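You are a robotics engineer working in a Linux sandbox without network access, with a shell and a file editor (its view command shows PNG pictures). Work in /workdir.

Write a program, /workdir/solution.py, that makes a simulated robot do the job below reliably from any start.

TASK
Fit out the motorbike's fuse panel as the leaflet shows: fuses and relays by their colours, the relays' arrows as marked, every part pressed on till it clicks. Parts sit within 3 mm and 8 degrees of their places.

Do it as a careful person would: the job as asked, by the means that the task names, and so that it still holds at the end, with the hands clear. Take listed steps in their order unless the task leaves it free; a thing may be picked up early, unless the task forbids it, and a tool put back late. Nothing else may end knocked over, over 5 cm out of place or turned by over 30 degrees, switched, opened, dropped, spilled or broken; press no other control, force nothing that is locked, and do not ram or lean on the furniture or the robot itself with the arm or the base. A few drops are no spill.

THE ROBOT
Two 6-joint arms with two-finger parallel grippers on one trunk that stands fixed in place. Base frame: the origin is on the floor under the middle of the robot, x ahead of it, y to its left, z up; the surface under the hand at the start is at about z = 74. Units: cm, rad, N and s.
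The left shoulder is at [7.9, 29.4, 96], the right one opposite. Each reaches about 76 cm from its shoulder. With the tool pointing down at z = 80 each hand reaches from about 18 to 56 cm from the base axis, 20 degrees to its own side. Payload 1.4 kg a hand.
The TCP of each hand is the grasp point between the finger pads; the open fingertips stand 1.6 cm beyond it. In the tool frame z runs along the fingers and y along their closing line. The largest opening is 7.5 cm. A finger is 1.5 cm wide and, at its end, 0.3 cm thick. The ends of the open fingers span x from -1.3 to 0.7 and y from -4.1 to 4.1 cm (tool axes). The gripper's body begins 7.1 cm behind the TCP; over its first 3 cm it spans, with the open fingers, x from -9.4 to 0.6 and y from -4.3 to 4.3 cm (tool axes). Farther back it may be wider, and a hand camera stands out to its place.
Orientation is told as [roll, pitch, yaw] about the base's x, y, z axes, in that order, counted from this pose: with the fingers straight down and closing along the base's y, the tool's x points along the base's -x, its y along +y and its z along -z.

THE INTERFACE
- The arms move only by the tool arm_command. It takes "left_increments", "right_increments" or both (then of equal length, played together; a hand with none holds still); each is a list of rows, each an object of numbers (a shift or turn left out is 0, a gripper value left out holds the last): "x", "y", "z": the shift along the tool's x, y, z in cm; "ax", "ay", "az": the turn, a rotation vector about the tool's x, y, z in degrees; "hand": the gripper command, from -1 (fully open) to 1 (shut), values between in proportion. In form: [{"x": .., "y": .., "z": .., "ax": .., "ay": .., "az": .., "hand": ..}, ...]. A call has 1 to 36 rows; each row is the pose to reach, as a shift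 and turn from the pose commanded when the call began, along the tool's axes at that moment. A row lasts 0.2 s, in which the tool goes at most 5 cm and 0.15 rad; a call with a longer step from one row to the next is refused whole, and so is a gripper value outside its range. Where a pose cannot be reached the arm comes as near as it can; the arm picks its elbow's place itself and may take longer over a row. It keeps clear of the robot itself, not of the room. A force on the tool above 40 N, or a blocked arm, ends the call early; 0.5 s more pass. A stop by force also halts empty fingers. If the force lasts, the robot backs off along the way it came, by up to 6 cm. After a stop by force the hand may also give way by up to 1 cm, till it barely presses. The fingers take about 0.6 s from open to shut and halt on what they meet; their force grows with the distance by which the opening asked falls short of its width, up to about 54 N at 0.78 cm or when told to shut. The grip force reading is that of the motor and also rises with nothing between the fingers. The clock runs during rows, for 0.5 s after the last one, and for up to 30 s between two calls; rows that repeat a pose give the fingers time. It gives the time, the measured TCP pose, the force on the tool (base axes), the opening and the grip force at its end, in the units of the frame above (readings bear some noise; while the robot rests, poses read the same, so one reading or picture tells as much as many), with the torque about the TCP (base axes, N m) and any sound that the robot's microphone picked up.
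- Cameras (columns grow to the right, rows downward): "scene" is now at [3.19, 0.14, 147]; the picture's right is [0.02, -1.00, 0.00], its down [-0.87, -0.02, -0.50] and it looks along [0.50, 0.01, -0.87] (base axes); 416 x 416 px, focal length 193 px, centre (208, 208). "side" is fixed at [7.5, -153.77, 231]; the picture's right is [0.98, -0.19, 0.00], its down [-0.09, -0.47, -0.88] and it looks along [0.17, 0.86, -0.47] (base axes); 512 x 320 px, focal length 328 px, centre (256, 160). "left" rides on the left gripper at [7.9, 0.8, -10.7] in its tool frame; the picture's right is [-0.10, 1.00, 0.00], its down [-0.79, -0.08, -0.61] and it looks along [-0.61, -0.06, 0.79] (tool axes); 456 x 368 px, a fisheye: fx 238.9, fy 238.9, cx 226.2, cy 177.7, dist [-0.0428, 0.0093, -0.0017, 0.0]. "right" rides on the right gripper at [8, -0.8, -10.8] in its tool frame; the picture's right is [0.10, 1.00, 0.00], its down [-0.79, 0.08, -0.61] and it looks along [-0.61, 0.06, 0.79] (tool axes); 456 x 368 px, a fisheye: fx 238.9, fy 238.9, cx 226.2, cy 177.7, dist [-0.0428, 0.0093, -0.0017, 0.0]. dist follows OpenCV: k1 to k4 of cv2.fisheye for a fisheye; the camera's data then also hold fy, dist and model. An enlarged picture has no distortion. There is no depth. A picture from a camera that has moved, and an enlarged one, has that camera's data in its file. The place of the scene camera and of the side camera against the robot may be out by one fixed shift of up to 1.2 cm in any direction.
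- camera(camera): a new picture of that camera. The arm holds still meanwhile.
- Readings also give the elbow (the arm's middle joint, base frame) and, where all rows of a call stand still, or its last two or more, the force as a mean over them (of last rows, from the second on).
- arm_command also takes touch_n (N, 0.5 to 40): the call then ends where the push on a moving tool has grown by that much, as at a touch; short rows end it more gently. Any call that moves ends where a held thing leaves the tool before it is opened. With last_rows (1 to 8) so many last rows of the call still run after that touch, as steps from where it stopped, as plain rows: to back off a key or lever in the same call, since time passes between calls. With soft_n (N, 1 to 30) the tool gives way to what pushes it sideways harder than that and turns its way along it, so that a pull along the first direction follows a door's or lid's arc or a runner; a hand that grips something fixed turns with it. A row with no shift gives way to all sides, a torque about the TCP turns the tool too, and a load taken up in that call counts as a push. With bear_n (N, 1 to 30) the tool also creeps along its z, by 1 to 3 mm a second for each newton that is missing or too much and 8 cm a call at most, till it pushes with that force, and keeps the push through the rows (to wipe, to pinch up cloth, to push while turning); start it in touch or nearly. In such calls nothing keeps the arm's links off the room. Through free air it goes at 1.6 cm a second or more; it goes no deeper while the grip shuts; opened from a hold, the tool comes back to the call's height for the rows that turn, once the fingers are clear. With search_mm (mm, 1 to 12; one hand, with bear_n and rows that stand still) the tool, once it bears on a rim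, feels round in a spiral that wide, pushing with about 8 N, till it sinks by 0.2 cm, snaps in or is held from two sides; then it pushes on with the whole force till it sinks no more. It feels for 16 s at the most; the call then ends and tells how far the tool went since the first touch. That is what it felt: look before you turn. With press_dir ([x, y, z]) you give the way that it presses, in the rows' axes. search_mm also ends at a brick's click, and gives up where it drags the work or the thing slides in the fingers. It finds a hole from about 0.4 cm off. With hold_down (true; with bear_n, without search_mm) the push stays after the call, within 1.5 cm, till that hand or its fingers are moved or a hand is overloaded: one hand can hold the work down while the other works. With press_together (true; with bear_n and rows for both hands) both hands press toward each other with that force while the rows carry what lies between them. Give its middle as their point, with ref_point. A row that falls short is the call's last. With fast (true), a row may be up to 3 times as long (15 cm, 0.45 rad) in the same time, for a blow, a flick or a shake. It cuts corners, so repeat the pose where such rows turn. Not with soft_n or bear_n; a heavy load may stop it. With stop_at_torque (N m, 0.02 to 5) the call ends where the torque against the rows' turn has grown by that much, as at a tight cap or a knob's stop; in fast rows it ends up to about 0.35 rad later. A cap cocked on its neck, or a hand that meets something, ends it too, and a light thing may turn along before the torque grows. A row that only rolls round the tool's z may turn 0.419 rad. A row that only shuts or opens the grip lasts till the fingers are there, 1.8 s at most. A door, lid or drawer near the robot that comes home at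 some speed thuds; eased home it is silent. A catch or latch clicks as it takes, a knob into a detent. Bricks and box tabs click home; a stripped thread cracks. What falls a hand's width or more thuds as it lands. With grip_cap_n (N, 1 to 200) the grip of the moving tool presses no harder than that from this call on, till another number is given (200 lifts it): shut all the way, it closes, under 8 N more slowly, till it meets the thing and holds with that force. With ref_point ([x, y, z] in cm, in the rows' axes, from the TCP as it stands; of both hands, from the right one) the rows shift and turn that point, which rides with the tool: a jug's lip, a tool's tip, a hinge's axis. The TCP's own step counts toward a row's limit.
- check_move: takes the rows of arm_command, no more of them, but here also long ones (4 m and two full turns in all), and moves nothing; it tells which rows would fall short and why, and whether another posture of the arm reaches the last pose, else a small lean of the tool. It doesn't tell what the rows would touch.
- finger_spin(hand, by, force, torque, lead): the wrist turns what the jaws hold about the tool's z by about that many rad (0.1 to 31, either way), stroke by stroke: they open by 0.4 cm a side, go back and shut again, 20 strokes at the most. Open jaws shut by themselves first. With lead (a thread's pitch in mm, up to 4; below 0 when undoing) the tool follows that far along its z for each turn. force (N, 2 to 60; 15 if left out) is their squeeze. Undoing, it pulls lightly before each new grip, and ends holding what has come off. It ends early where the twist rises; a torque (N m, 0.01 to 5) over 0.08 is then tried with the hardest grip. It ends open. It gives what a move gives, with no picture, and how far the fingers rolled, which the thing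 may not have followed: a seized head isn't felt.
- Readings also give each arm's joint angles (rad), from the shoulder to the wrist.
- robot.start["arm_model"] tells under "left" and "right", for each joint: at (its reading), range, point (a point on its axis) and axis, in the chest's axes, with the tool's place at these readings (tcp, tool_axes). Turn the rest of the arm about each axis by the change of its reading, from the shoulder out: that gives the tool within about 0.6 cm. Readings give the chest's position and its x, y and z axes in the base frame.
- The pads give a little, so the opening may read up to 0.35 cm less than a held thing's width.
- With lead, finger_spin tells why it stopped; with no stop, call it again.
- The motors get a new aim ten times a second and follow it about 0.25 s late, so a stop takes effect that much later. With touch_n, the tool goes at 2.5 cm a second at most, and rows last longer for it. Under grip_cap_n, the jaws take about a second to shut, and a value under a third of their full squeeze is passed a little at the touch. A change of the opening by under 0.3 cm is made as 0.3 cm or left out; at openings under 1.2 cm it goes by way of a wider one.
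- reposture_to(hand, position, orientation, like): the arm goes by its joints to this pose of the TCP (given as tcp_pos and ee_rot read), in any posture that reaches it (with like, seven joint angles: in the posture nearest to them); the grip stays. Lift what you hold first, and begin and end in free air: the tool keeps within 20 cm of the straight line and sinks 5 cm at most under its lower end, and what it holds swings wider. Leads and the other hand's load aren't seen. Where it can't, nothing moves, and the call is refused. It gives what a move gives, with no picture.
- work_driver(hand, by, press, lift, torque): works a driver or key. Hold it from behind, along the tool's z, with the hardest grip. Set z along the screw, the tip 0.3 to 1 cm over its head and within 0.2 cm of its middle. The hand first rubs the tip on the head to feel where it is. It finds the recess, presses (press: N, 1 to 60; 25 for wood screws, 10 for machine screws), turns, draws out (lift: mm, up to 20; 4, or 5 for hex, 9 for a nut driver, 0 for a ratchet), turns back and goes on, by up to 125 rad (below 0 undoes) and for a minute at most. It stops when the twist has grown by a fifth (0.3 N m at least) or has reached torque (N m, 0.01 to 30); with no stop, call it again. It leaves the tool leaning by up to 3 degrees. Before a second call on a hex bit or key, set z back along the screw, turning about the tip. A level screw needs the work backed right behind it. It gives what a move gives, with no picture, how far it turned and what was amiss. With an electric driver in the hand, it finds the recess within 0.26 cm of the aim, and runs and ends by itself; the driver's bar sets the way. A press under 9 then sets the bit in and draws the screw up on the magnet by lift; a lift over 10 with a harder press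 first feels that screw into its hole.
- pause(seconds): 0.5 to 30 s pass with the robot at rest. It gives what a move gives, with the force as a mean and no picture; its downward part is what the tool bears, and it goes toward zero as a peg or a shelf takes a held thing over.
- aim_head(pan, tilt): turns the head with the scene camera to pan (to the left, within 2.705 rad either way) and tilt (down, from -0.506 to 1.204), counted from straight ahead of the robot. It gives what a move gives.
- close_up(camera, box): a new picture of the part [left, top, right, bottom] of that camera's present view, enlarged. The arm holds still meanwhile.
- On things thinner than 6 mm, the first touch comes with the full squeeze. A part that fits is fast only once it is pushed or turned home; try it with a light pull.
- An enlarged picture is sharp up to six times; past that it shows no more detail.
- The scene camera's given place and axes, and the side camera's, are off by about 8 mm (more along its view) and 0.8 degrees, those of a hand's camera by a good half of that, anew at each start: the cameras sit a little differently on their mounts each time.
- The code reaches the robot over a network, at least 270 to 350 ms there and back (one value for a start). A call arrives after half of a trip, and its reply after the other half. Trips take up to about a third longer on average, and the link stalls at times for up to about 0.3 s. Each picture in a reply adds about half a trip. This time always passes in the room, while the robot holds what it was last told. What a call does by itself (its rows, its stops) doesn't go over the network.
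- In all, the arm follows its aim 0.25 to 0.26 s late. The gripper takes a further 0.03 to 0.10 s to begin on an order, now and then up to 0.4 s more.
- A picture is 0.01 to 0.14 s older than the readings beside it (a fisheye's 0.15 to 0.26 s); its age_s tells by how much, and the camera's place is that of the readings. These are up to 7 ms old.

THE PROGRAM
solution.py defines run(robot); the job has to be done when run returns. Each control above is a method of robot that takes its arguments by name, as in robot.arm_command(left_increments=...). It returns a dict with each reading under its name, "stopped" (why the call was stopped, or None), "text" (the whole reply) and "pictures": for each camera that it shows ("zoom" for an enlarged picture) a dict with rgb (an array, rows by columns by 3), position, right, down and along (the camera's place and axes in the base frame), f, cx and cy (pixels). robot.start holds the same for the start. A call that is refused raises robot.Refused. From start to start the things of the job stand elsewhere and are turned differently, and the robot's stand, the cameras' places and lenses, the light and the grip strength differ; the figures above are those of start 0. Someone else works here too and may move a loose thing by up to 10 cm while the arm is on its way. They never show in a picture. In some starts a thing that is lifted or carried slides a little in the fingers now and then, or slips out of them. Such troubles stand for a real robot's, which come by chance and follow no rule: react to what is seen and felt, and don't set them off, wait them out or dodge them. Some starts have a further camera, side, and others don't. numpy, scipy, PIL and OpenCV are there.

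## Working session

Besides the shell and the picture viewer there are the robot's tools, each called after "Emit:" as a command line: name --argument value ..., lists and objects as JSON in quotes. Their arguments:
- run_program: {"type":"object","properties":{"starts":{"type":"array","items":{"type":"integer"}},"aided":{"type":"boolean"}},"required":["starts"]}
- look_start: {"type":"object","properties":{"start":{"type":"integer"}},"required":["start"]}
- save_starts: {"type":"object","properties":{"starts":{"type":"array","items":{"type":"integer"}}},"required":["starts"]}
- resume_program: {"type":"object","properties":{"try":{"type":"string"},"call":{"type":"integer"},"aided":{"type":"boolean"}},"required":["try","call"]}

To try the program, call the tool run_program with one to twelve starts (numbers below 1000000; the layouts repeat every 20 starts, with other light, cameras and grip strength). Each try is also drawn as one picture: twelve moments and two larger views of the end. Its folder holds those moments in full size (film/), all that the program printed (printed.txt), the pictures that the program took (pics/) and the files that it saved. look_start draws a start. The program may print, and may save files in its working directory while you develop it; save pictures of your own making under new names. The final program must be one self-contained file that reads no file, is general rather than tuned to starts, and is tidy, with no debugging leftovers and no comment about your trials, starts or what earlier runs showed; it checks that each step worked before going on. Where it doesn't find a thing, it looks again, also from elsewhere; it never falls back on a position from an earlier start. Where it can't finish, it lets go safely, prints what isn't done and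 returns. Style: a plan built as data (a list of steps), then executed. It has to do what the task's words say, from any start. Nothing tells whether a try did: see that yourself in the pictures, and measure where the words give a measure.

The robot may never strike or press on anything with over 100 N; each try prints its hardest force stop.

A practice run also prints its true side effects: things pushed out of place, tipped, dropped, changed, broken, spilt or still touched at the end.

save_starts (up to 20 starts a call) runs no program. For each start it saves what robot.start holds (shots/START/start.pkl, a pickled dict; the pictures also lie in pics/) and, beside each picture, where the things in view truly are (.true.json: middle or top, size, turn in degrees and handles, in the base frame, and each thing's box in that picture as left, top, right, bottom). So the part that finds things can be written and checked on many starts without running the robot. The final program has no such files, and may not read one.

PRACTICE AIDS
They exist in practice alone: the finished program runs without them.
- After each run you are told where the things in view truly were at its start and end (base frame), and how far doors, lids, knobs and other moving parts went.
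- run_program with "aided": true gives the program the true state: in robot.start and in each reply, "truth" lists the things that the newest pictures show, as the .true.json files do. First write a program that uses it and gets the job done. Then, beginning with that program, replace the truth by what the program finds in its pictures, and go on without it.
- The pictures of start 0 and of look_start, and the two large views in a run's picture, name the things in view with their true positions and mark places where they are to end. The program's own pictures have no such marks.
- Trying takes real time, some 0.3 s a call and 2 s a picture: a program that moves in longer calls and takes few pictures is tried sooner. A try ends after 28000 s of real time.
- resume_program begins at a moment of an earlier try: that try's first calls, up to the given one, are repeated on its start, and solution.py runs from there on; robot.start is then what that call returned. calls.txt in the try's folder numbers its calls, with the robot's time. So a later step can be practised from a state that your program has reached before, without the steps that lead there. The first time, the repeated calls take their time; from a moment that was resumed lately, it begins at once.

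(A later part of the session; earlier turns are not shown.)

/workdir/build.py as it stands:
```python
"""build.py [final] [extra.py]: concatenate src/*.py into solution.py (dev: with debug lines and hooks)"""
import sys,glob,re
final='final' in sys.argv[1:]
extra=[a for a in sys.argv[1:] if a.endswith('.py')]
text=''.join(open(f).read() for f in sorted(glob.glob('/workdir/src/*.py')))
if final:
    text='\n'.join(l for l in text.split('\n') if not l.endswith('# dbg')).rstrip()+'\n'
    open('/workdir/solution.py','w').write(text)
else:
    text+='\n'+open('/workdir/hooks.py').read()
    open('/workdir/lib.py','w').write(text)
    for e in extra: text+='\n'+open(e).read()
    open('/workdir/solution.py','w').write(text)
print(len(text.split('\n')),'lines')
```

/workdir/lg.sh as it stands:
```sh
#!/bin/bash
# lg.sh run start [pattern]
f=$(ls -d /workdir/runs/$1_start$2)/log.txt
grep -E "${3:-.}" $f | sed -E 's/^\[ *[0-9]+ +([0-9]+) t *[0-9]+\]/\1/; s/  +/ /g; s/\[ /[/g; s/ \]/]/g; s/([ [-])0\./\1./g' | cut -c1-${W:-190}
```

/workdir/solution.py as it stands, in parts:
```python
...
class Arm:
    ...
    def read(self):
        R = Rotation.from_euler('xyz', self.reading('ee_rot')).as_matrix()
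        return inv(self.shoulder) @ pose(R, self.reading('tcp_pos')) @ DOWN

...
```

```bash
cd /workdir && W=190 ./lg.sh 057 113 "look|wider|SEATED|confirm|chain|shut|TROUBLE|gauge|eased|check|resting" | cut -c1-190 | tail -40; python3 build.py final; awk 'length>120' solution.py; grep -c "dbg\|checkpoint" solution.py; diff final_053.py solution.py
```

```text
912 look blue fuse .82 545 .99 [-15.03 -3.29 .04] [.97 .45 .34 .22 -.01 -.16]
914 look blue fuse .79 963 .99 [-15.45 -3.33 .1] [.4 -.05 -.12 .6 .17 .15]
920 look blue fuse .74 1183 .99 [-15.55 -3.46 .04] [.14 .06 .08 .29 -.22 -.67]
930 shut right 1.77 1.87 [-1.3 -.1 8.4]
932 chain blue fuse 2.79 [('right', [.0, 1.0, .0], [1.0, .0, .0], [.0, .3, .1]), ('left', [-.2, .0, -1.0], [.0, -1.0, .0], [.0, -.0, .7])] [1.3]
949 shut left .43 .5 [.2 -1.8 .4]
960 gauge [-.21 .02 2.47] True
963 gauge [.03 -.05 1.13] True
965 checkpoint hover blue fuse
974 eased [-.04 -.03 .02 .06 .3 .08] [-4.5 1.18 2.7] snap
978 check blue fuse .69 302 [-.05 . .22 -.96 -.58 .14] True
978 SEATED blue fuse
978 checkpoint blue fuse
988 confirm lid [.55 .44 .39 .24] [-17.25 -15.63 2.4] [.99 .15 .03]
988 chain lid 4.84 [('right', [.9, .5, .0], [.0, .0, -1.0], [1.9, -3.4, 1.2]), ('left', [.0, -.1, -1.0], [-1.0, .0, .0], [-.0, -.7, .5])] [1.2]
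992 wider .44 .59 385 [.64 .63 .72 .12 1.62 1.17]
992 look lid .59 385 1.0 [-16.61 -14.92 1.73] [.64 .63 .72 .12 1.62 1.17]
994 look lid .72 1031 1.0 [-16.58 -15. 1.62] [.12 -.08 .02 .22 -.31 .32]
996 look lid .73 1052 1.0 [-16.87 -15.01 1.54] [.06 .03 -.29 -.06 .74 .06]
1000 shut right 2.29 2.41 [-3. -6.6 17.5]
1002 chain lid 2.16 [('right', [.9, .5, .0], [.0, .0, -1.0], [1.5, -3.5, 1.2]), ('left', [.0, -.1, -1.0], [-1.0, .0, .0], [-.0, -.7, .5])] [1.2]
1020 shut left 3.44 3.45 [.5 .1 .4]
1024 chain lid 1.17 [('left', [.0, -.1, -1.0], [-1.0, .0, .0], [-.0, -.7, .5])] []
1024 resting lid [1.76] [-. -. 1. -18. -3.27 .] .0
1040 confirm lid [.8 .43 .09 .1] [-18.13 -3.44 1.5] [-.03 -.07 -1.]
1040 chain lid 3.95 [('right', [.0, .1, 1.0], [-1.0, .0, .0], [.0, 3.1, 2.2]), ('left', [.0, .0, -1.0], [1.0, .0, .0], [.0, .2, 1.6])] [1.2]
1046 wider .39 .74 500 [-1.21 -.02 .31 .5 .83 -.55]
1046 look lid .74 500 1.0 [-18.94 -4.34 1.28] [-1.21 -.02 .31 .5 .83 -.55]
1048 look lid .78 550 1.0 [-19.12 -4.26 1.22] [-.05 -.18 .06 .24 -.02 -.1]
1051 look lid .78 591 1.0 [-19.12 -4.37 1.17] [-.08 .06 .06 -.39 .27 .28]
1059 shut right 3.44 3.45 [-1.2 -1. 1.3]
1061 chain lid 2.81 [('right', [.0, .1, 1.0], [-1.0, .0, .0], [-.0, 3.1, 2.2]), ('left', [.0, .0, -1.0], [1.0, .0, .0], [.0, .1, 1.6])] [1.2]
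1081 shut left 3.44 3.45 [-1.7 -.2 .2]
1089 gauge [-.09 .13 2.44] False
1095 gauge [-.14 .04 .96] False
1100 checkpoint hover lid
1112 eased [.12 .1 -.02 .01 .38 -.01] [2.21 -1.09 -.2] snap
1116 check lid .93 1158 [.01 .01 -.02 -.22 .19 -.14] True
1116 SEATED lid
1116 checkpoint lid
2191 lines
0
850c850
<         """Correct the tool's pose until a point of the tool is where it should be."""
---
>         """Correct the tool's pose until a point of the tool is where it should be, or something is in the way."""
853c853
<             if off < within and degrees_between(self.pose, T) < 0.5 + 4 * within:
---
>             if off < within and degrees_between(self.pose, T) < 0.5 + 4 * within or norm(self.force) > 25:
898a899,905
> def rims(shape, wall, length):
>     """A lid's top and the rims of its long walls as a pair of faces."""
>     frame, width, size, _, cost = ends(shape, 2 * wall, length)
>     points = np.array(list(itertools.product((-wall, wall), [0], np.linspace(-0.5, 0.5, 41) * length)))
>     return frame, width, size, points, cost
> 
> 
973c980
<         self.entered = self.clicked = self.seated = False
---
>         self.entered = self.clicked = self.seated = self.ambiguous = False
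1009,1010c1016,1018
<         """The turns that may be mistaken for none: a fuse on its head shows almost the outline of an upright one."""
<         return [np.eye(4), shift(self.shape.high[2] * EZ) @ turn(EX, 180)] if self.thin else [np.eye(4)]
---
>         """The turns that may be mistaken for none: on its head, a fuse or the lid has almost its upright outline."""
>         over = shift(self.shape.high[2] * EZ) @ turn(EX, 180)
>         return [np.eye(4), over] if self.thin or self.clear else [np.eye(4)]
1055c1063
<     can, unit_shape = flasher_shape(), ignition_shape()
---
>     can, unit_shape, lid = flasher_shape(), ignition_shape(), lid_shape()
1066c1074,1075
<               Part('lid', lid_shape(), 'metal', BLOCK_AT, BLOCK_HEIGHT, 2, [-EZ], Grasps(sides(90, 3.45, 6, 1.9, 0.5)))]
---
>               Part('lid', lid, 'metal', BLOCK_AT, BLOCK_HEIGHT, 2, [-EZ],
>                    Grasps(sides(90, 3.45, 6, 1.9, 0.5), rims(lid, 1.65, 7)))]
1436c1445,1446
<             score, _, part.belief = max(trials, key=lambda trial: (trial[0] - 0.3) * trial[1])
---
>             par = max(0.3, 0.7 * part.clear * max(trial[0] for trial in trials))
>             score, _, part.belief = max(trials, key=lambda trial: (trial[0] - par) * trial[1])
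1473,1477c1483,1498
<     def look(self, arm, part, radius, doubt=0.12):
<         """Check with a hand's camera that a part lies where it is believed to, unless hidden, and refine that."""
<         view = arm.view(part.middle, part.shape.span + radius + 0.4, self.things(arm, part)[1:])
<         prior = part.belief.moved(more=spread(doubt, 0.6, shift(part.shape.middle)))
<         belief, fit = prior.after(view, part.shape, radius, 0.04)
---
>     @staticmethod
>     def seek(view, part, radius):
>         """The best belief and fit for a part that may be up to a radius away from where it is believed to be."""
>         prior = part.belief.moved(more=spread(radius / 3, 1, shift(part.shape.middle)))
>         turns = shift(part.middle) @ turn(EZ, np.array([-4, 0, 4])) @ shift(-part.middle)
>         guesses = candidates(view, part.shape, turns @ part.pose, radius, 3, 80)
>         return max((prior.after(view, part.shape, 0, 0.04, start=T) for _, T in guesses), key=lambda t: t[1].score)
> 
>     def look(self, arm, part, radius):
>         """Check with a hand's camera that a part lies where it is believed to, unless hidden, and refine that.
> 
>         An arm's errors change with its posture, so a poor fit is followed by a wider search.
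>         """
>         centre, screens = shift(part.shape.middle), self.things(arm, part)[1:]
>         view = arm.view(part.middle, part.shape.span + radius + 0.4, screens)
>         belief, fit = part.belief.moved(more=spread(0.12, 0.6, centre)).after(view, part.shape, radius, 0.04)
1479a1501,1505
>         if fit.score < 0.62:
>             wide = arm.view(part.middle, part.shape.span + 2.8, screens)
>             other = self.seek(wide, part, 2.7)
>             if other[1].score > max(fit.score + 0.1, 0.45) and other[1].length > 300:
>                 view, (belief, fit) = wide, other
1826a1853
>         part.ambiguous = part.clear and abs(start[2, 2]) < 0.7
1830,1831c1857
<         arm.settle(start @ G @ part.before(G, 2.5), 0.3)
<         self.look(arm, part, 0.7)
---
>         self.close_in(arm, part, start, G, 2.5, 0.7)
1833,1834c1859
<         arm.settle(self.aim(part, start, G) @ part.before(G, 0.6))
<         self.look(arm, part, 0.3)
---
>         self.close_in(arm, part, start, G, 0.6, 0.3)
1842a1868,1869
>         if (inv(T) @ arm.pose)[2, 3] < -0.45:
>             raise Trouble(f'the {arm.name} hand does not get round the {part.name}')
1848a1876,1884
>     def close_in(self, arm, part, planned, G, gap, radius):
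>         """Hold the fingertips a gap short of a lying part, and look till it is where they aim."""
>         for _ in range(3):
>             expected = part.middle
>             arm.settle(self.aim(part, planned, G) @ part.before(G, gap), 0.12 * gap)
>             self.look(arm, part, radius)
>             if norm(part.middle - expected) < radius + 0.1:
>                 break
> 
2050c2086
<         """Take a part one step nearer to its seat."""
---
>         """Take a part one step nearer to its seat. The clear lid must have lain flat to show which side is its top."""
2057c2093
<         if not holds and part.hand:
---
>         if part.hand and (not holds or part.ambiguous and len(holds) == 1):
```

```bash
cd /workdir && cp solution.py final_058.py && rm -rf src_058 && cp -r src src_058 && md5sum solution.py && python3 -c "import solution; print(len(solution.PLAN))"
```

```text
e0e1f6b3175d8c933aed215b74c0a581  solution.py
13
```

Emit:
run_program --starts '[133,118,119,120,123,124,126,127,130,132,137,141]'

```text
start 133: the program ran to its end; ended at 1657 s after 895 calls; force stops 1, the hardest at 40 N; side effects: none; picture: runs/058_start133/film.png
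truly, at the start (base frame, cm): yellow blade fuse middle [39.6, 42.5, 74.3], turned 172.0 degrees; red blade fuse middle [39.0, 37.2, 74.3], turned 48.0 degrees; blue blade fuse middle [41.7, 21.4, 74.3], turned 144.0 degrees; green blade fuse middle [38.3, 10.3, 74.3], turned -171.0 degrees; white relay middle [48.8, 38.0, 75.4], turned 165.0 degrees; blue relay middle [48.3, 30.0, 77.4], turned 86.0 degrees; flasher can middle [57.3, -5.1, 75.5], turned -56.0 degrees; red ignition unit middle [46.1, -2.8, 76.4], turned -147.0 degrees; clear fuse lid middle [35.8, -4.3, 75.2], turned -78.0 degrees; flasher stand middle [48.7, -9.5, 75.2], turned -94.0 degrees; orange blade fuse middle [36.5, 22.0, 76.3], turned -90.0 degrees; fuse stand middle [36.5, 22.0, 75.0], turned -90.0 degrees
truly, at the end (base frame, cm): yellow blade fuse middle [47.4, 11.1, 78.7], turned 90.0 degrees; red blade fuse middle [47.4, 15.9, 78.8], turned 90.0 degrees; blue blade fuse middle [47.4, 18.3, 78.7], turned -90.0 degrees; green blade fuse middle [47.4, 13.5, 78.7], turned -90.0 degrees; white relay middle [54.6, 17.5, 78.6], turned -90.0 degrees; blue relay middle [54.6, 10.9, 78.6], turned -90.0 degrees; flasher can middle [54.6, 4.1, 78.9], turned -90.0 degrees; red ignition unit middle [47.4, 4.1, 80.1], turned -90.0 degrees; clear fuse lid middle [47.4, 14.7, 78.8], turned -90.0 degrees; float chamber lid middle [58.7, 46.2, 77.2], turned -90.0 degrees; orange blade fuse middle [36.5, 22.0, 76.3], turned -90.0 degrees
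Another try at the blue fuse, because the left hand does not get round the blue fuse.
Another try at the blue fuse, because the blue fuse is not where it was seen.

start 118: the program ran to its end; ended at 1567 s after 833 calls; force stops 0; side effects: none; picture: runs/058_start118/film.png
truly, at the start (base frame, cm): yellow blade fuse middle [30.5, 27.4, 74.3], turned -5.0 degrees; red blade fuse middle [30.4, 18.7, 74.3], turned 87.0 degrees; blue blade fuse middle [33.4, 13.0, 75.1], turned 178.0 degrees; green blade fuse middle [29.4, 6.5, 74.3], turned -97.0 degrees; white relay middle [52.3, 24.6, 75.4], turned -114.0 degrees; blue relay middle [45.5, 18.1, 76.0], turned 90.0 degrees; flasher can middle [30.6, 0.7, 75.5], turned 153.0 degrees; red ignition unit middle [23.0, -1.5, 75.2], turned -57.0 degrees; clear fuse lid middle [24.4, -13.5, 75.2], turned 176.0 degrees; orange blade fuse middle [26.5, 17.0, 76.3], turned -90.0 degrees; fuse stand middle [26.5, 17.0, 75.0], turned -90.0 degrees; relay stand middle [41.0, 23.5, 75.2], turned -90.0 degrees; flasher stand middle [41.0, -12.5, 75.2], turned -90.0 degrees; float chamber lid middle [48.7, 41.2, 77.2], turned -90.0 degrees; brass float middle [55.2, 36.5, 77.8], turned -90.0 degrees; carburettor parts board middle [55.5, 41.5, 77.0], turned -90.0 degrees
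truly, at the end (base frame, cm): yellow blade fuse middle [37.4, 6.1, 78.7], turned -90.0 degrees; red blade fuse middle [37.4, 10.9, 78.7], turned 90.0 degrees; blue blade fuse middle [37.4, 13.3, 78.7], turned 90.0 degrees; green blade fuse middle [37.4, 8.5, 78.7], turned -90.0 degrees; white relay middle [44.6, 12.5, 78.6], turned -90.0 degrees; blue relay middle [44.6, 5.9, 78.7], turned -91.0 degrees; flasher can middle [44.6, -0.9, 78.9], turned 90.0 degrees; red ignition unit middle [37.4, -0.9, 80.1], turned -89.0 degrees; clear fuse lid middle [37.4, 9.7, 78.8], turned 90.0 degrees; float chamber lid middle [48.7, 41.2, 77.2], turned -90.0 degrees; black carburettor top middle [54.0, 46.5, 77.2], turned -90.0 degrees; carburettor parts board middle [55.5, 41.5, 77.0], turned -90.0 degrees; brass float middle [55.2, 36.5, 77.8], turned -90.0 degrees; throttle slide middle [61.7, 47.3, 77.5], turned -115.0 degrees; relay stand middle [41.0, 23.5, 75.2], turned -90.0 degrees

start 119: the program ran to its end; ended at 1575 s after 878 calls; force stops 0; side effects: none; picture: runs/058_start119/film.png
truly, at the start (base frame, cm): yellow blade fuse middle [42.1, 21.0, 74.3], turned 7.0 degrees; red blade fuse middle [36.6, 21.6, 74.3], turned 9.0 degrees; blue blade fuse middle [41.5, 3.6, 76.3], turned -90.0 degrees; green blade fuse middle [32.5, 7.6, 74.3], turned 135.0 degrees; white relay middle [60.6, 17.7, 75.4], turned -8.0 degrees; blue relay middle [49.1, 22.3, 75.4], turned 51.0 degrees; flasher can middle [62.6, -28.6, 75.5], turned 141.0 degrees; red ignition unit middle [44.5, -25.2, 75.2], turned 48.0 degrees; clear fuse lid middle [40.1, -14.4, 75.2], turned -17.0 degrees; orange blade fuse middle [41.5, 7.0, 76.3], turned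 -90.0 degrees; fuse stand middle [41.5, 7.0, 75.0], turned -90.0 degrees; relay stand middle [54.2, 14.1, 75.2], turned -100.0 degrees; flasher stand middle [56.0, -22.5, 75.2], turned -90.0 degrees; float chamber lid middle [63.7, 31.2, 77.2], turned -90.0 degrees
truly, at the end (base frame, cm): yellow blade fuse middle [52.4, -3.9, 78.7], turned -90.0 degrees; red blade fuse middle [52.4, 0.9, 78.7], turned 90.0 degrees; blue blade fuse middle [52.4, 3.3, 78.7], turned -90.0 degrees; green blade fuse middle [52.4, -1.5, 78.7], turned 90.0 degrees; white relay middle [59.6, 2.5, 78.6], turned -90.0 degrees; blue relay middle [59.6, -4.1, 78.6], turned -90.0 degrees; flasher can middle [59.6, -10.9, 78.9], turned 90.0 degrees; red ignition unit middle [52.4, -10.9, 80.1], turned 90.0 degrees; clear fuse lid middle [52.4, -0.3, 78.8], turned 89.0 degrees
Another try at the ignition unit, because the ignition unit is not where it was seen.

start 120: the program ran to its end; ended at 1523 s after 854 calls; force stops 0; side effects: none; picture: runs/058_start120/film.png
truly, at the start (base frame, cm): yellow blade fuse middle [31.0, 10.9, 74.3], turned 90.0 degrees; red blade fuse middle [30.7, 29.9, 74.3], turned -55.0 degrees; blue blade fuse middle [39.7, -4.4, 74.3], turned -1.0 degrees; green blade fuse middle [28.9, 3.0, 74.3], turned -67.0 degrees; white relay middle [46.9, 26.0, 75.4], turned -44.0 degrees; blue relay middle [41.2, 25.5, 75.4], turned 138.0 degrees; flasher can middle [61.2, 11.9, 75.5], turned -102.0 degrees; red ignition unit middle [31.6, -8.6, 75.2], turned -152.0 degrees; clear fuse lid middle [34.6, -19.5, 75.2], turned 49.0 degrees; orange blade fuse middle [36.5, 12.0, 76.3], turned -90.0 degrees; fuse stand middle [36.5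, 12.0, 75.0], turned -90.0 degrees; flasher stand middle [51.0, -17.5, 75.2], turned -90.0 degrees; relay stand middle [48.9, 19.6, 75.2], turned -108.0 degrees; float chamber lid middle [58.7, 36.2, 77.2], turned -90.0 degrees
truly, at the end (base frame, cm): yellow blade fuse middle [47.4, 1.1, 78.7], turned -90.0 degrees; red blade fuse middle [47.4, 5.9, 78.7], turned 90.0 degrees; blue blade fuse middle [47.4, 8.3, 78.7], turned -90.0 degrees; green blade fuse middle [47.4, 3.5, 78.7], turned 90.0 degrees; white relay middle [54.6, 7.5, 78.6], turned -90.0 degrees; blue relay middle [54.6, 0.9, 78.6], turned -91.0 degrees; flasher can middle [54.6, -5.9, 78.9], turned 90.0 degrees; red ignition unit middle [47.4, -5.9, 80.1], turned -90.0 degrees; clear fuse lid middle [47.4, 4.7, 78.8], turned 90.0 degrees

start 123: the program ran to its end; ended at 1825 s after 976 calls; force stops 0; side effects: none; picture: runs/058_start123/film.png
truly, at the start (base frame, cm): yellow blade fuse middle [37.3, 39.3, 74.3], turned 106.0 degrees; red blade fuse middle [28.7, 38.5, 74.3], turned -104.0 degrees; blue blade fuse middle [26.5, 27.6, 74.3], turned 59.0 degrees; green blade fuse middle [36.6, 14.2, 74.3], turned 159.0 degrees; white relay middle [56.4, 27.1, 75.4], turned 43.0 degrees; blue relay middle [42.9, 35.9, 75.4], turned 164.0 degrees; flasher can middle [23.6, 5.4, 75.5], turned 75.0 degrees; red ignition unit middle [32.4, 4.7, 75.2], turned -111.0 degrees; clear fuse lid middle [31.3, -7.4, 75.2], turned 55.0 degrees; orange blade fuse middle [31.5, 22.0, 76.3], turned -90.0 degrees; relay stand middle [42.7, 31.0, 75.2], turned -101.0 degrees; fuse stand middle [31.5, 22.0, 75.0], turned -90.0 degrees; flasher stand middle [46.0, -7.5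, 75.2], turned -90.0 degrees; float chamber lid middle [53.7, 46.2, 77.2], turned -90.0 degrees; brass float middle [60.2, 41.5, 77.8], turned -90.0 degrees; black carburettor top middle [59.0, 51.5, 77.2], turned -90.0 degrees
truly, at the end (base frame, cm): yellow blade fuse middle [42.4, 11.1, 78.7], turned -90.0 degrees; red blade fuse middle [42.4, 15.9, 78.7], turned -90.0 degrees; blue blade fuse middle [42.4, 18.3, 78.7], turned -90.0 degrees; green blade fuse middle [42.4, 13.5, 78.8], turned 90.0 degrees; white relay middle [49.6, 17.5, 78.6], turned -89.0 degrees; blue relay middle [49.6, 10.9, 78.6], turned -89.0 degrees; flasher can middle [49.6, 4.1, 78.9], turned 90.0 degrees; red ignition unit middle [42.4, 4.1, 80.1], turned -90.0 degrees; clear fuse lid middle [42.4, 14.7, 78.8], turned 90.0 degrees; float chamber lid middle [53.7, 46.2, 77.2], turned -90.0 degrees; relay stand middle [42.7, 31.0, 75.2], turned -101.0 degrees; black carburettor top middle [59.0, 51.5, 77.2], turned -90.0 degrees; orange blade fuse middle [31.5, 22.0, 76.3], turned -90.0 degrees; fuse stand middle [31.5, 22.0, 75.0], turned -90.0 degrees
Another try at the green fuse, because the green fuse did not find its socket.
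Another try at the blue fuse, because the blue fuse has slid in the left hand.

start 124: the program ran to its end; ended at 1699 s after 915 calls; force stops 0; side effects: none; picture: runs/058_start124/film.png
truly, at the start (base frame, cm): yellow blade fuse middle [42.0, 42.7, 74.3], turned -90.0 degrees; red blade fuse middle [25.8, 28.0, 74.3], turned -79.0 degrees; blue blade fuse middle [42.1, 38.7, 74.3], turned -68.0 degrees; green blade fuse middle [38.2, 21.3, 75.1], turned 128.0 degrees; white relay middle [55.0, 38.2, 75.4], turned -136.0 degrees; blue relay middle [47.5, 39.9, 75.4], turned -165.0 degrees; flasher can middle [28.7, 1.9, 75.5], turned -60.0 degrees; red ignition unit middle [36.8, 13.9, 75.3], turned -92.0 degrees; clear fuse lid middle [27.5, 11.2, 75.2], turned 102.0 degrees; orange blade fuse middle [31.5, 27.0, 76.3], turned -90.0 degrees; fuse stand middle [31.5, 27.0, 75.0], turned -90.0 degrees; flasher stand middle [46.0, -2.5, 75.2], turned -90.0 degrees; relay stand middle [46.6, 32.7, 75.2], turned -88.0 degrees; float chamber lid middle [53.7, 51.2, 77.2], turned -90.0 degrees; brass float middle [60.2, 46.5, 77.8], turned -90.0 degrees
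truly, at the end (base frame, cm): yellow blade fuse middle [42.4, 16.1, 78.7], turned 90.0 degrees; red blade fuse middle [42.4, 20.9, 78.7], turned -90.0 degrees; blue blade fuse middle [42.4, 23.3, 78.7], turned 90.0 degrees; green blade fuse middle [42.4, 18.5, 78.7], turned -90.0 degrees; white relay middle [49.6, 22.4, 78.6], turned -90.0 degrees; blue relay middle [49.6, 15.9, 78.6], turned -89.0 degrees; flasher can middle [49.6, 9.1, 78.9], turned 90.0 degrees; red ignition unit middle [42.4, 9.1, 80.1], turned 90.0 degrees; clear fuse lid middle [42.4, 19.7, 78.8], turned 90.0 degrees; float chamber lid middle [53.7, 51.2, 77.2], turned -90.0 degrees; orange blade fuse middle [31.5, 27.0, 76.3], turned -90.0 degrees; fuse stand middle [31.5, 27.0, 75.0], turned -90.0 degrees; relay stand middle [46.6, 32.7, 75.2], turned -88.0 degrees; black carburettor top middle [59.0, 56.5, 77.2], turned -90.0 degrees; brass float middle [60.2, 46.5, 77.8], turned -90.0 degrees; carburettor parts board middle [60.5, 51.5, 77.0], turned -90.0 degrees
Another try at the blue relay, because the right arm finds no clear way.

start 126: the program ran to its end; ended at 1988 s after 1007 calls; force stops 0; side effects: none; picture: runs/058_start126/film.png
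truly, at the start (base frame, cm): yellow blade fuse middle [35.9, 16.5, 74.3], turned -73.0 degrees; red blade fuse middle [35.4, 5.6, 74.3], turned 104.0 degrees; blue blade fuse middle [46.0, 6.8, 74.3], turned -35.0 degrees; green blade fuse middle [47.2, 0.0, 74.9], turned 146.0 degrees; white relay middle [56.2, 18.6, 75.4], turned -177.0 degrees; blue relay middle [52.7, 8.7, 75.8], turned 93.0 degrees; flasher can middle [42.4, -3.9, 75.5], turned 123.0 degrees; red ignition unit middle [65.9, -20.9, 75.2], turned 14.0 degrees; clear fuse lid middle [41.6, -23.2, 75.2], turned -32.0 degrees; orange blade fuse middle [41.5, 7.0, 76.3], turned -90.0 degrees; fuse stand middle [41.5, 7.0, 75.0], turned -90.0 degrees; flasher stand middle [56.2, -24.7, 75.2], turned -87.0 degrees; relay stand middle [56.4, 14.1, 75.2], turned -89.0 degrees; float chamber lid middle [63.7, 31.2, 77.2], turned -90.0 degrees
truly, at the end (base frame, cm): yellow blade fuse middle [52.4, -3.9, 78.7], turned -90.0 degrees; red blade fuse middle [52.4, 0.9, 78.7], turned 90.0 degrees; blue blade fuse middle [52.4, 3.3, 78.7], turned -90.0 degrees; green blade fuse middle [52.4, -1.5, 78.7], turned 90.0 degrees; white relay middle [59.6, 2.5, 78.6], turned -90.0 degrees; blue relay middle [59.6, -4.1, 78.6], turned -90.0 degrees; flasher can middle [59.6, -10.9, 78.9], turned -91.0 degrees; red ignition unit middle [52.4, -10.9, 80.1], turned -90.0 degrees; clear fuse lid middle [52.4, -0.3, 78.8], turned 90.0 degrees
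Another try at the flasher can, because the flasher can is not where it was seen.
Another try at the flasher can, because the flasher can has slid in the right hand.

start 127: the program ran to its end; ended at 1672 s after 849 calls; force stops 1, the hardest at 40 N; side effects: none; picture: runs/058_start127/film.png
truly, at the start (base frame, cm): yellow blade fuse middle [32.2, 32.2, 74.3], turned -69.0 degrees; red blade fuse middle [25.9, 25.6, 74.3], turned -148.0 degrees; blue blade fuse middle [26.4, 21.0, 74.3], turned 15.0 degrees; green blade fuse middle [27.7, 3.5, 74.3], turned 45.0 degrees; white relay middle [53.3, 24.7, 75.4], turned 61.0 degrees; blue relay middle [42.2, 32.3, 75.4], turned 5.0 degrees; flasher can middle [29.5, -14.4, 75.5], turned 109.0 degrees; red ignition unit middle [39.7, -8.1, 76.5], turned -179.0 degrees; clear fuse lid middle [30.0, -5.3, 75.2], turned -37.0 degrees; orange blade fuse middle [31.5, 17.0, 76.3], turned -90.0 degrees; fuse stand middle [31.5, 17.0, 75.0], turned -90.0 degrees; relay stand middle [44.3, 22.4, 75.2], turned -92.0 degrees; flasher stand middle [46.0, -12.6, 75.2], turned -89.0 degrees; float chamber lid middle [53.7, 41.2, 77.2], turned -90.0 degrees; brass float middle [60.2, 36.5, 77.8], turned -90.0 degrees; black carburettor top middle [59.0, 46.5, 77.2], turned -90.0 degrees
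truly, at the end (base frame, cm): yellow blade fuse middle [42.4, 6.1, 78.7], turned 90.0 degrees; red blade fuse middle [42.4, 10.9, 78.7], turned -90.0 degrees; blue blade fuse middle [42.4, 13.3, 78.7], turned -90.0 degrees; green blade fuse middle [42.4, 8.5, 78.7], turned -90.0 degrees; white relay middle [49.6, 12.5, 78.6], turned -90.0 degrees; blue relay middle [49.6, 5.9, 78.6], turned -91.0 degrees; flasher can middle [49.6, -0.9, 78.9], turned 90.0 degrees; red ignition unit middle [42.4, -0.9, 80.1], turned 90.0 degrees; clear fuse lid middle [42.4, 9.7, 78.8], turned -90.0 degrees; float chamber lid middle [53.7, 41.2, 77.2], turned -90.0 degrees; black carburettor top middle [59.0, 46.5, 77.2], turned -90.0 degrees
Another try at the white relay, because the white relay is not where it was seen.

start 130: the program ran to its end; ended at 1717 s after 953 calls; force stops 0; side effects: none; picture: runs/058_start130/film.png
truly, at the start (base frame, cm): yellow blade fuse middle [40.6, 29.2, 74.3], turned 162.0 degrees; red blade fuse middle [46.5, 26.0, 74.3], turned 44.0 degrees; blue blade fuse middle [30.9, 20.0, 74.3], turned 109.0 degrees; green blade fuse middle [30.9, -2.9, 74.3], turned 168.0 degrees; white relay middle [61.3, 15.1, 75.4], turned 149.0 degrees; blue relay middle [41.8, 16.9, 75.4], turned -77.0 degrees; flasher can middle [59.3, -7.2, 77.1], turned -92.0 degrees; red ignition unit middle [49.2, -23.3, 75.2], turned -179.0 degrees; clear fuse lid middle [36.5, -16.0, 75.2], turned -18.0 degrees; orange blade fuse middle [36.5, 12.0, 76.3], turned -90.0 degrees; fuse stand middle [36.5, 12.0, 75.0], turned -90.0 degrees; flasher stand middle [51.0, -17.5, 75.2], turned -90.0 degrees; relay stand middle [51.0, 18.5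, 75.2], turned -90.0 degrees; float chamber lid middle [58.7, 36.2, 77.2], turned -90.0 degrees
truly, at the end (base frame, cm): yellow blade fuse middle [47.4, 1.1, 78.7], turned 90.0 degrees; red blade fuse middle [47.4, 5.9, 78.7], turned 90.0 degrees; blue blade fuse middle [47.4, 8.3, 78.7], turned 90.0 degrees; green blade fuse middle [47.4, 3.5, 78.8], turned -90.0 degrees; white relay middle [54.6, 7.5, 78.6], turned -90.0 degrees; blue relay middle [54.6, 0.9, 78.6], turned -90.0 degrees; flasher can middle [54.6, -5.9, 78.9], turned -90.0 degrees; red ignition unit middle [47.4, -5.9, 80.1], turned 90.0 degrees; clear fuse lid middle [47.4, 4.7, 78.8], turned 90.0 degrees
Another try at the green fuse, because the green fuse has slid in the right hand.
Another try at the green fuse, because the green fuse has slid in the right hand.

start 132: the program ran to its end; ended at 1879 s after 927 calls; force stops 1, the hardest at 40 N; side effects: none; picture: runs/058_start132/film.png
truly, at the start (base frame, cm): yellow blade fuse middle [41.8, 29.1, 74.3], turned 33.0 degrees; red blade fuse middle [43.7, 34.1, 74.3], turned -146.0 degrees; blue blade fuse middle [30.3, 16.1, 74.3], turned -67.0 degrees; green blade fuse middle [32.0, 2.1, 74.3], turned 100.0 degrees; white relay middle [52.6, 22.5, 77.4], turned -94.0 degrees; blue relay middle [49.2, 30.4, 75.4], turned -95.0 degrees; flasher can middle [67.1, 4.2, 75.5], turned -156.0 degrees; red ignition unit middle [44.4, -18.3, 75.2], turned -2.0 degrees; clear fuse lid middle [34.1, -13.8, 75.2], turned -177.0 degrees; orange blade fuse middle [36.5, 17.0, 76.3], turned -90.0 degrees; fuse stand middle [36.5, 17.0, 75.0], turned -90.0 degrees; relay stand middle [48.8, 22.8, 75.2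], turned -94.0 degrees; flasher stand middle [51.0, -12.5, 75.2], turned -90.0 degrees; float chamber lid middle [58.7, 41.2, 77.2], turned -90.0 degrees; brass float middle [65.2, 36.5, 77.8], turned -90.0 degrees
truly, at the end (base frame, cm): yellow blade fuse middle [47.4, 6.1, 78.7], turned -90.0 degrees; red blade fuse middle [47.4, 10.9, 78.7], turned 90.0 degrees; blue blade fuse middle [47.4, 13.3, 78.8], turned 90.0 degrees; green blade fuse middle [47.4, 8.5, 78.7], turned 90.0 degrees; white relay middle [54.6, 12.5, 78.6], turned -90.0 degrees; blue relay middle [54.6, 5.9, 78.6], turned -90.0 degrees; flasher can middle [54.6, -0.9, 78.9], turned -90.0 degrees; red ignition unit middle [47.4, -0.9, 80.1], turned -90.0 degrees; clear fuse lid middle [47.4, 9.7, 78.8], turned 90.0 degrees; float chamber lid middle [58.7, 41.2, 77.2], turned -90.0 degrees
Another try at the white relay, because the white relay is not where it was seen.
Another try at the white relay, because the white relay is not where it was seen.
Another try at the white relay, because the white relay is not where it was seen.
Another try at the yellow fuse, because the yellow fuse is not where it was seen.

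start 137: the program ran to its end; ended at 1574 s after 846 calls; force stops 0; side effects: none; picture: runs/058_start137/film.png
truly, at the start (base frame, cm): yellow blade fuse middle [40.1, 29.4, 74.3], turned -121.0 degrees; red blade fuse middle [43.0, 35.4, 74.3], turned -97.0 degrees; blue blade fuse middle [41.9, 17.9, 74.3], turned -89.0 degrees; green blade fuse middle [38.5, 6.0, 74.3], turned -112.0 degrees; white relay middle [55.4, 18.6, 75.8], turned 90.0 degrees; blue relay middle [50.2, 32.5, 75.4], turned -24.0 degrees; flasher can middle [39.2, -0.2, 75.5], turned 124.0 degrees; red ignition unit middle [32.3, -1.5, 75.2], turned -91.0 degrees; clear fuse lid middle [36.9, -12.6, 75.2], turned -41.0 degrees; orange blade fuse middle [36.5, 17.0, 76.3], turned -90.0 degrees; fuse stand middle [36.5, 17.0, 75.0], turned -90.0 degrees; relay stand middle [51.0, 23.5, 75.2], turned -90.0 degrees; flasher stand middle [51.0, -12.5, 75.2], turned -90.0 degrees; float chamber lid middle [58.7, 41.2, 77.2], turned -90.0 degrees; brass float middle [65.2, 36.5, 77.8], turned -90.0 degrees
truly, at the end (base frame, cm): yellow blade fuse middle [47.4, 6.1, 78.7], turned -90.0 degrees; red blade fuse middle [47.4, 10.9, 78.7], turned 90.0 degrees; blue blade fuse middle [47.4, 13.3, 78.7], turned 90.0 degrees; green blade fuse middle [47.4, 8.5, 78.7], turned -90.0 degrees; white relay middle [54.6, 12.5, 78.7], turned -90.0 degrees; blue relay middle [54.6, 5.9, 78.6], turned -90.0 degrees; flasher can middle [54.6, -0.9, 78.9], turned 90.0 degrees; red ignition unit middle [47.4, -0.9, 80.1], turned 90.0 degrees; clear fuse lid middle [47.4, 9.7, 78.8], turned -90.0 degrees; float chamber lid middle [58.7, 41.2, 77.2], turned -90.0 degrees

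start 141: the program ran to its end; ended at 1694 s after 898 calls; force stops 0; side effects: none; picture: runs/058_start141/film.png
truly, at the start (base frame, cm): yellow blade fuse middle [27.3, 40.6, 74.3], turned -26.0 degrees; red blade fuse middle [21.4, 28.6, 74.3], turned -8.0 degrees; blue blade fuse middle [32.6, 24.4, 74.6], turned 172.0 degrees; green blade fuse middle [28.3, 7.1, 74.3], turned 90.0 degrees; white relay middle [49.5, 34.0, 75.4], turned -70.0 degrees; blue relay middle [42.0, 38.5, 75.4], turned 25.0 degrees; flasher can middle [51.8, -3.3, 75.5], turned -108.0 degrees; red ignition unit middle [24.4, -4.6, 75.2], turned 99.0 degrees; clear fuse lid middle [22.6, 8.9, 75.2], turned -73.0 degrees; flasher stand middle [36.1, -4.3, 75.2], turned -88.0 degrees; orange blade fuse middle [26.5, 27.0, 76.3], turned -90.0 degrees; relay stand middle [40.9, 33.7, 75.2], turned -88.0 degrees; fuse stand middle [26.5, 27.0, 75.0], turned -90.0 degrees; float chamber lid middle [48.7, 51.2, 77.2], turned -90.0 degrees; brass float middle [55.2, 46.5, 77.8], turned -90.0 degrees; black carburettor top middle [54.0, 56.5, 77.2], turned -90.0 degrees
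truly, at the end (base frame, cm): yellow blade fuse middle [37.4, 16.1, 78.7], turned -90.0 degrees; red blade fuse middle [37.4, 20.9, 78.7], turned 90.0 degrees; blue blade fuse middle [37.5, 23.3, 78.7], turned 90.0 degrees; green blade fuse middle [37.4, 18.5, 78.7], turned -90.0 degrees; white relay middle [44.6, 22.5, 78.6], turned -90.0 degrees; blue relay middle [44.6, 15.9, 78.6], turned -91.0 degrees; flasher can middle [44.6, 9.1, 78.9], turned 90.0 degrees; red ignition unit middle [37.4, 9.1, 80.1], turned -90.0 degrees; clear fuse lid middle [37.4, 19.7, 78.8], turned -90.0 degrees; float chamber lid middle [48.7, 51.2, 77.2], turned -90.0 degrees; black carburettor top middle [54.0, 56.5, 77.2], turned -90.0 degrees; relay stand middle [40.8, 33.7, 75.2], turned -88.0 degrees; orange blade fuse middle [26.5, 27.0, 76.3], turned -90.0 degrees; fuse stand middle [26.5, 27.0, 75.0], turned -90.0 degrees; brass float middle [55.2, 46.5, 77.8], turned -90.0 degrees; carburettor parts board middle [55.5, 51.5, 77.0], turned -90.0 degrees
Another try at the red fuse, because the red fuse has slid in the right hand.
```

```bash
cd /workdir && md5sum solution.py final_058.py && wc -l solution.py && python3 -c "import ast;ast.parse(open('solution.py').read());print('ok')" && ls -d runs/058* && grep -nE "open\(|np\.load|pickle|imwrite|dbg|truth" solution.py | head
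```

```text
e0e1f6b3175d8c933aed215b74c0a581  solution.py
e0e1f6b3175d8c933aed215b74c0a581  final_058.py
2190 solution.py
ok
runs/058_start118
runs/058_start119
runs/058_start120
runs/058_start123
runs/058_start124
runs/058_start126
runs/058_start127
runs/058_start130
runs/058_start132
runs/058_start133
runs/058_start137
runs/058_start141
```

```bash
cd /workdir && for d in runs/058*; do echo "== $d"; ls $d | tr '\n' ' '; echo; tail -n 12 $d/printed.txt; done
```

```text
== runs/058_start118
calls.txt film film.png pics printed.txt solution.py 
== runs/058_start119
calls.txt film film.png pics printed.txt solution.py 
Another try at the ignition unit, because the ignition unit is not where it was seen.
== runs/058_start120
calls.txt film film.png pics printed.txt solution.py 
== runs/058_start123
calls.txt film film.png pics printed.txt solution.py 
Another try at the green fuse, because the green fuse did not find its socket.
Another try at the blue fuse, because the blue fuse has slid in the left hand.
== runs/058_start124
calls.txt film film.png pics printed.txt solution.py 
Another try at the blue relay, because the right arm finds no clear way.
== runs/058_start126
calls.txt film film.png pics printed.txt solution.py 
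Another try at the flasher can, because the flasher can is not where it was seen.
Another try at the flasher can, because the flasher can has slid in the right hand.
== runs/058_start127
calls.txt film film.png pics printed.txt solution.py 
Another try at the white relay, because the white relay is not where it was seen.
== runs/058_start130
calls.txt film film.png pics printed.txt solution.py 
Another try at the green fuse, because the green fuse has slid in the right hand.
Another try at the green fuse, because the green fuse has slid in the right hand.
== runs/058_start132
calls.txt film film.png pics printed.txt solution.py 
Another try at the white relay, because the white relay is not where it was seen.
Another try at the white relay, because the white relay is not where it was seen.
Another try at the white relay, because the white relay is not where it was seen.
Another try at the yellow fuse, because the yellow fuse is not where it was seen.
== runs/058_start133
calls.txt film film.png pics printed.txt solution.py 
Another try at the blue fuse, because the left hand does not get round the blue fuse.
Another try at the blue fuse, because the blue fuse is not where it was seen.
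== runs/058_start137
calls.txt film film.png pics printed.txt solution.py 
== runs/058_start141
calls.txt film film.png pics printed.txt solution.py 
Another try at the red fuse, because the red fuse has slid in the right hand.
```

View /workdir/runs/058_start132/film.png

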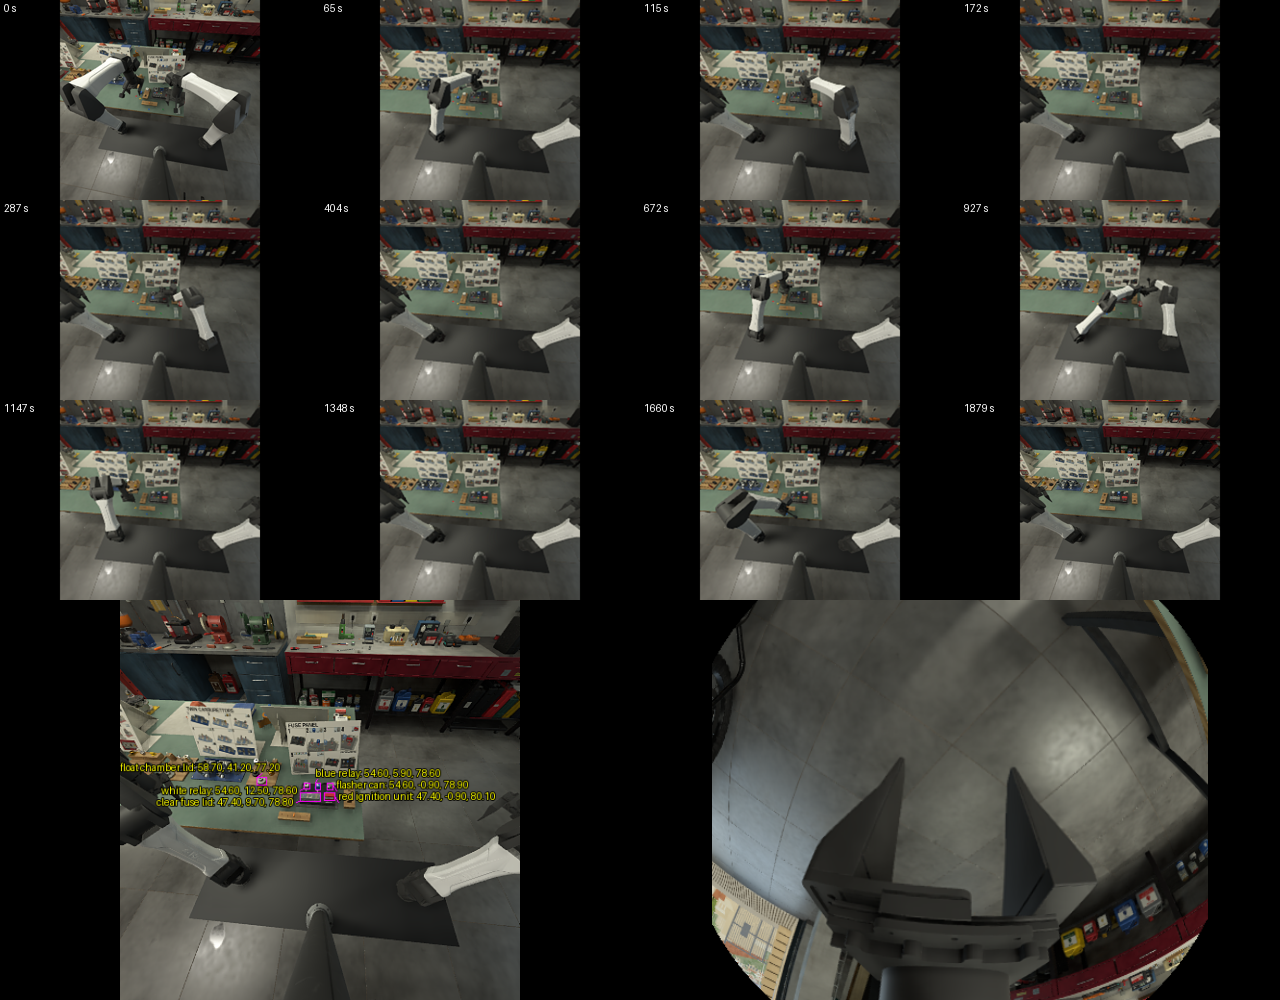

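```bash
cd /workdir && md5sum runs/058*/solution.py | awk '{print $1}' | sort | uniq -c; grep -n "#" solution.py | head -40; sed -n 1,30p solution.py
```

```text
     12 e0e1f6b3175d8c933aed215b74c0a581
26:# Besides troubles as such, the errors that come from a picture or a search with nothing usable in it.
30:# ---------------------------------------------------------------- poses
97:# ---------------------------------------------------------------- shapes
99:# name: (direction of its hue in degrees, rank of its brightness)
210:# ---------------------------------------------------------------- fitting shapes to pictures
212:GRAZING = 0.3  # faces seen at a smaller cosine mirror the light instead of showing their colour
490:# ---------------------------------------------------------------- the panel, the parts and the gripper
563:# What else stands around the panel: its shape, and the middle and radius of the region in which to look for it.
567:# A finger's sections along the tool's z: z, x from, x to, and its inner and outer face beyond half the opening.
604:# ---------------------------------------------------------------- the arms
616:PLAY = 0.4  # cm by which each finger opens to let a part go or to pass over it
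882:# ---------------------------------------------------------------- the parts and the ways to hold them
906:# An arm, its tool's pose in a part's frame, its opening, and the way to grasp unless the hold is already taken.
1079:# ---------------------------------------------------------------- the bench as the cameras find it
1222:# ---------------------------------------------------------------- finding the loose things
1512:# ---------------------------------------------------------------- choosing grasps and where the hands meet
1767:# ---------------------------------------------------------------- picking, passing on and pressing home
1769:GIVE = 0.02  # cm by which an arm bends under each newton without its readings showing it
2166:# ---------------------------------------------------------------- the job
2168:# The steps in the leaflet's order: what is done, and the skill that does it with its arguments.
"""Fit out a motorbike's fuse panel with two arms.

Every part is found by fitting its shape to the edges in camera pictures. One hand picks it up as it lies, the
hands pass it on until one holds it from above, and that hand presses it home. Lengths are in cm. The world frame
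is the panel's: its middle on the table, x away from the robot, z up. A part's frame is at the middle of its
underside as fitted.
"""
import collections
import contextlib
import copy
import itertools

import cv2
import numpy as np
from numpy.linalg import inv, norm
from scipy.optimize import least_squares
from scipy.spatial.transform import Rotation

EX, EY, EZ = np.eye(3)


class Trouble(Exception):
    """A step did not turn out as planned."""


# Besides troubles as such, the errors that come from a picture or a search with nothing usable in it.
TROUBLES = Trouble, ValueError, IndexError, cv2.error


# ---------------------------------------------------------------- poses
```

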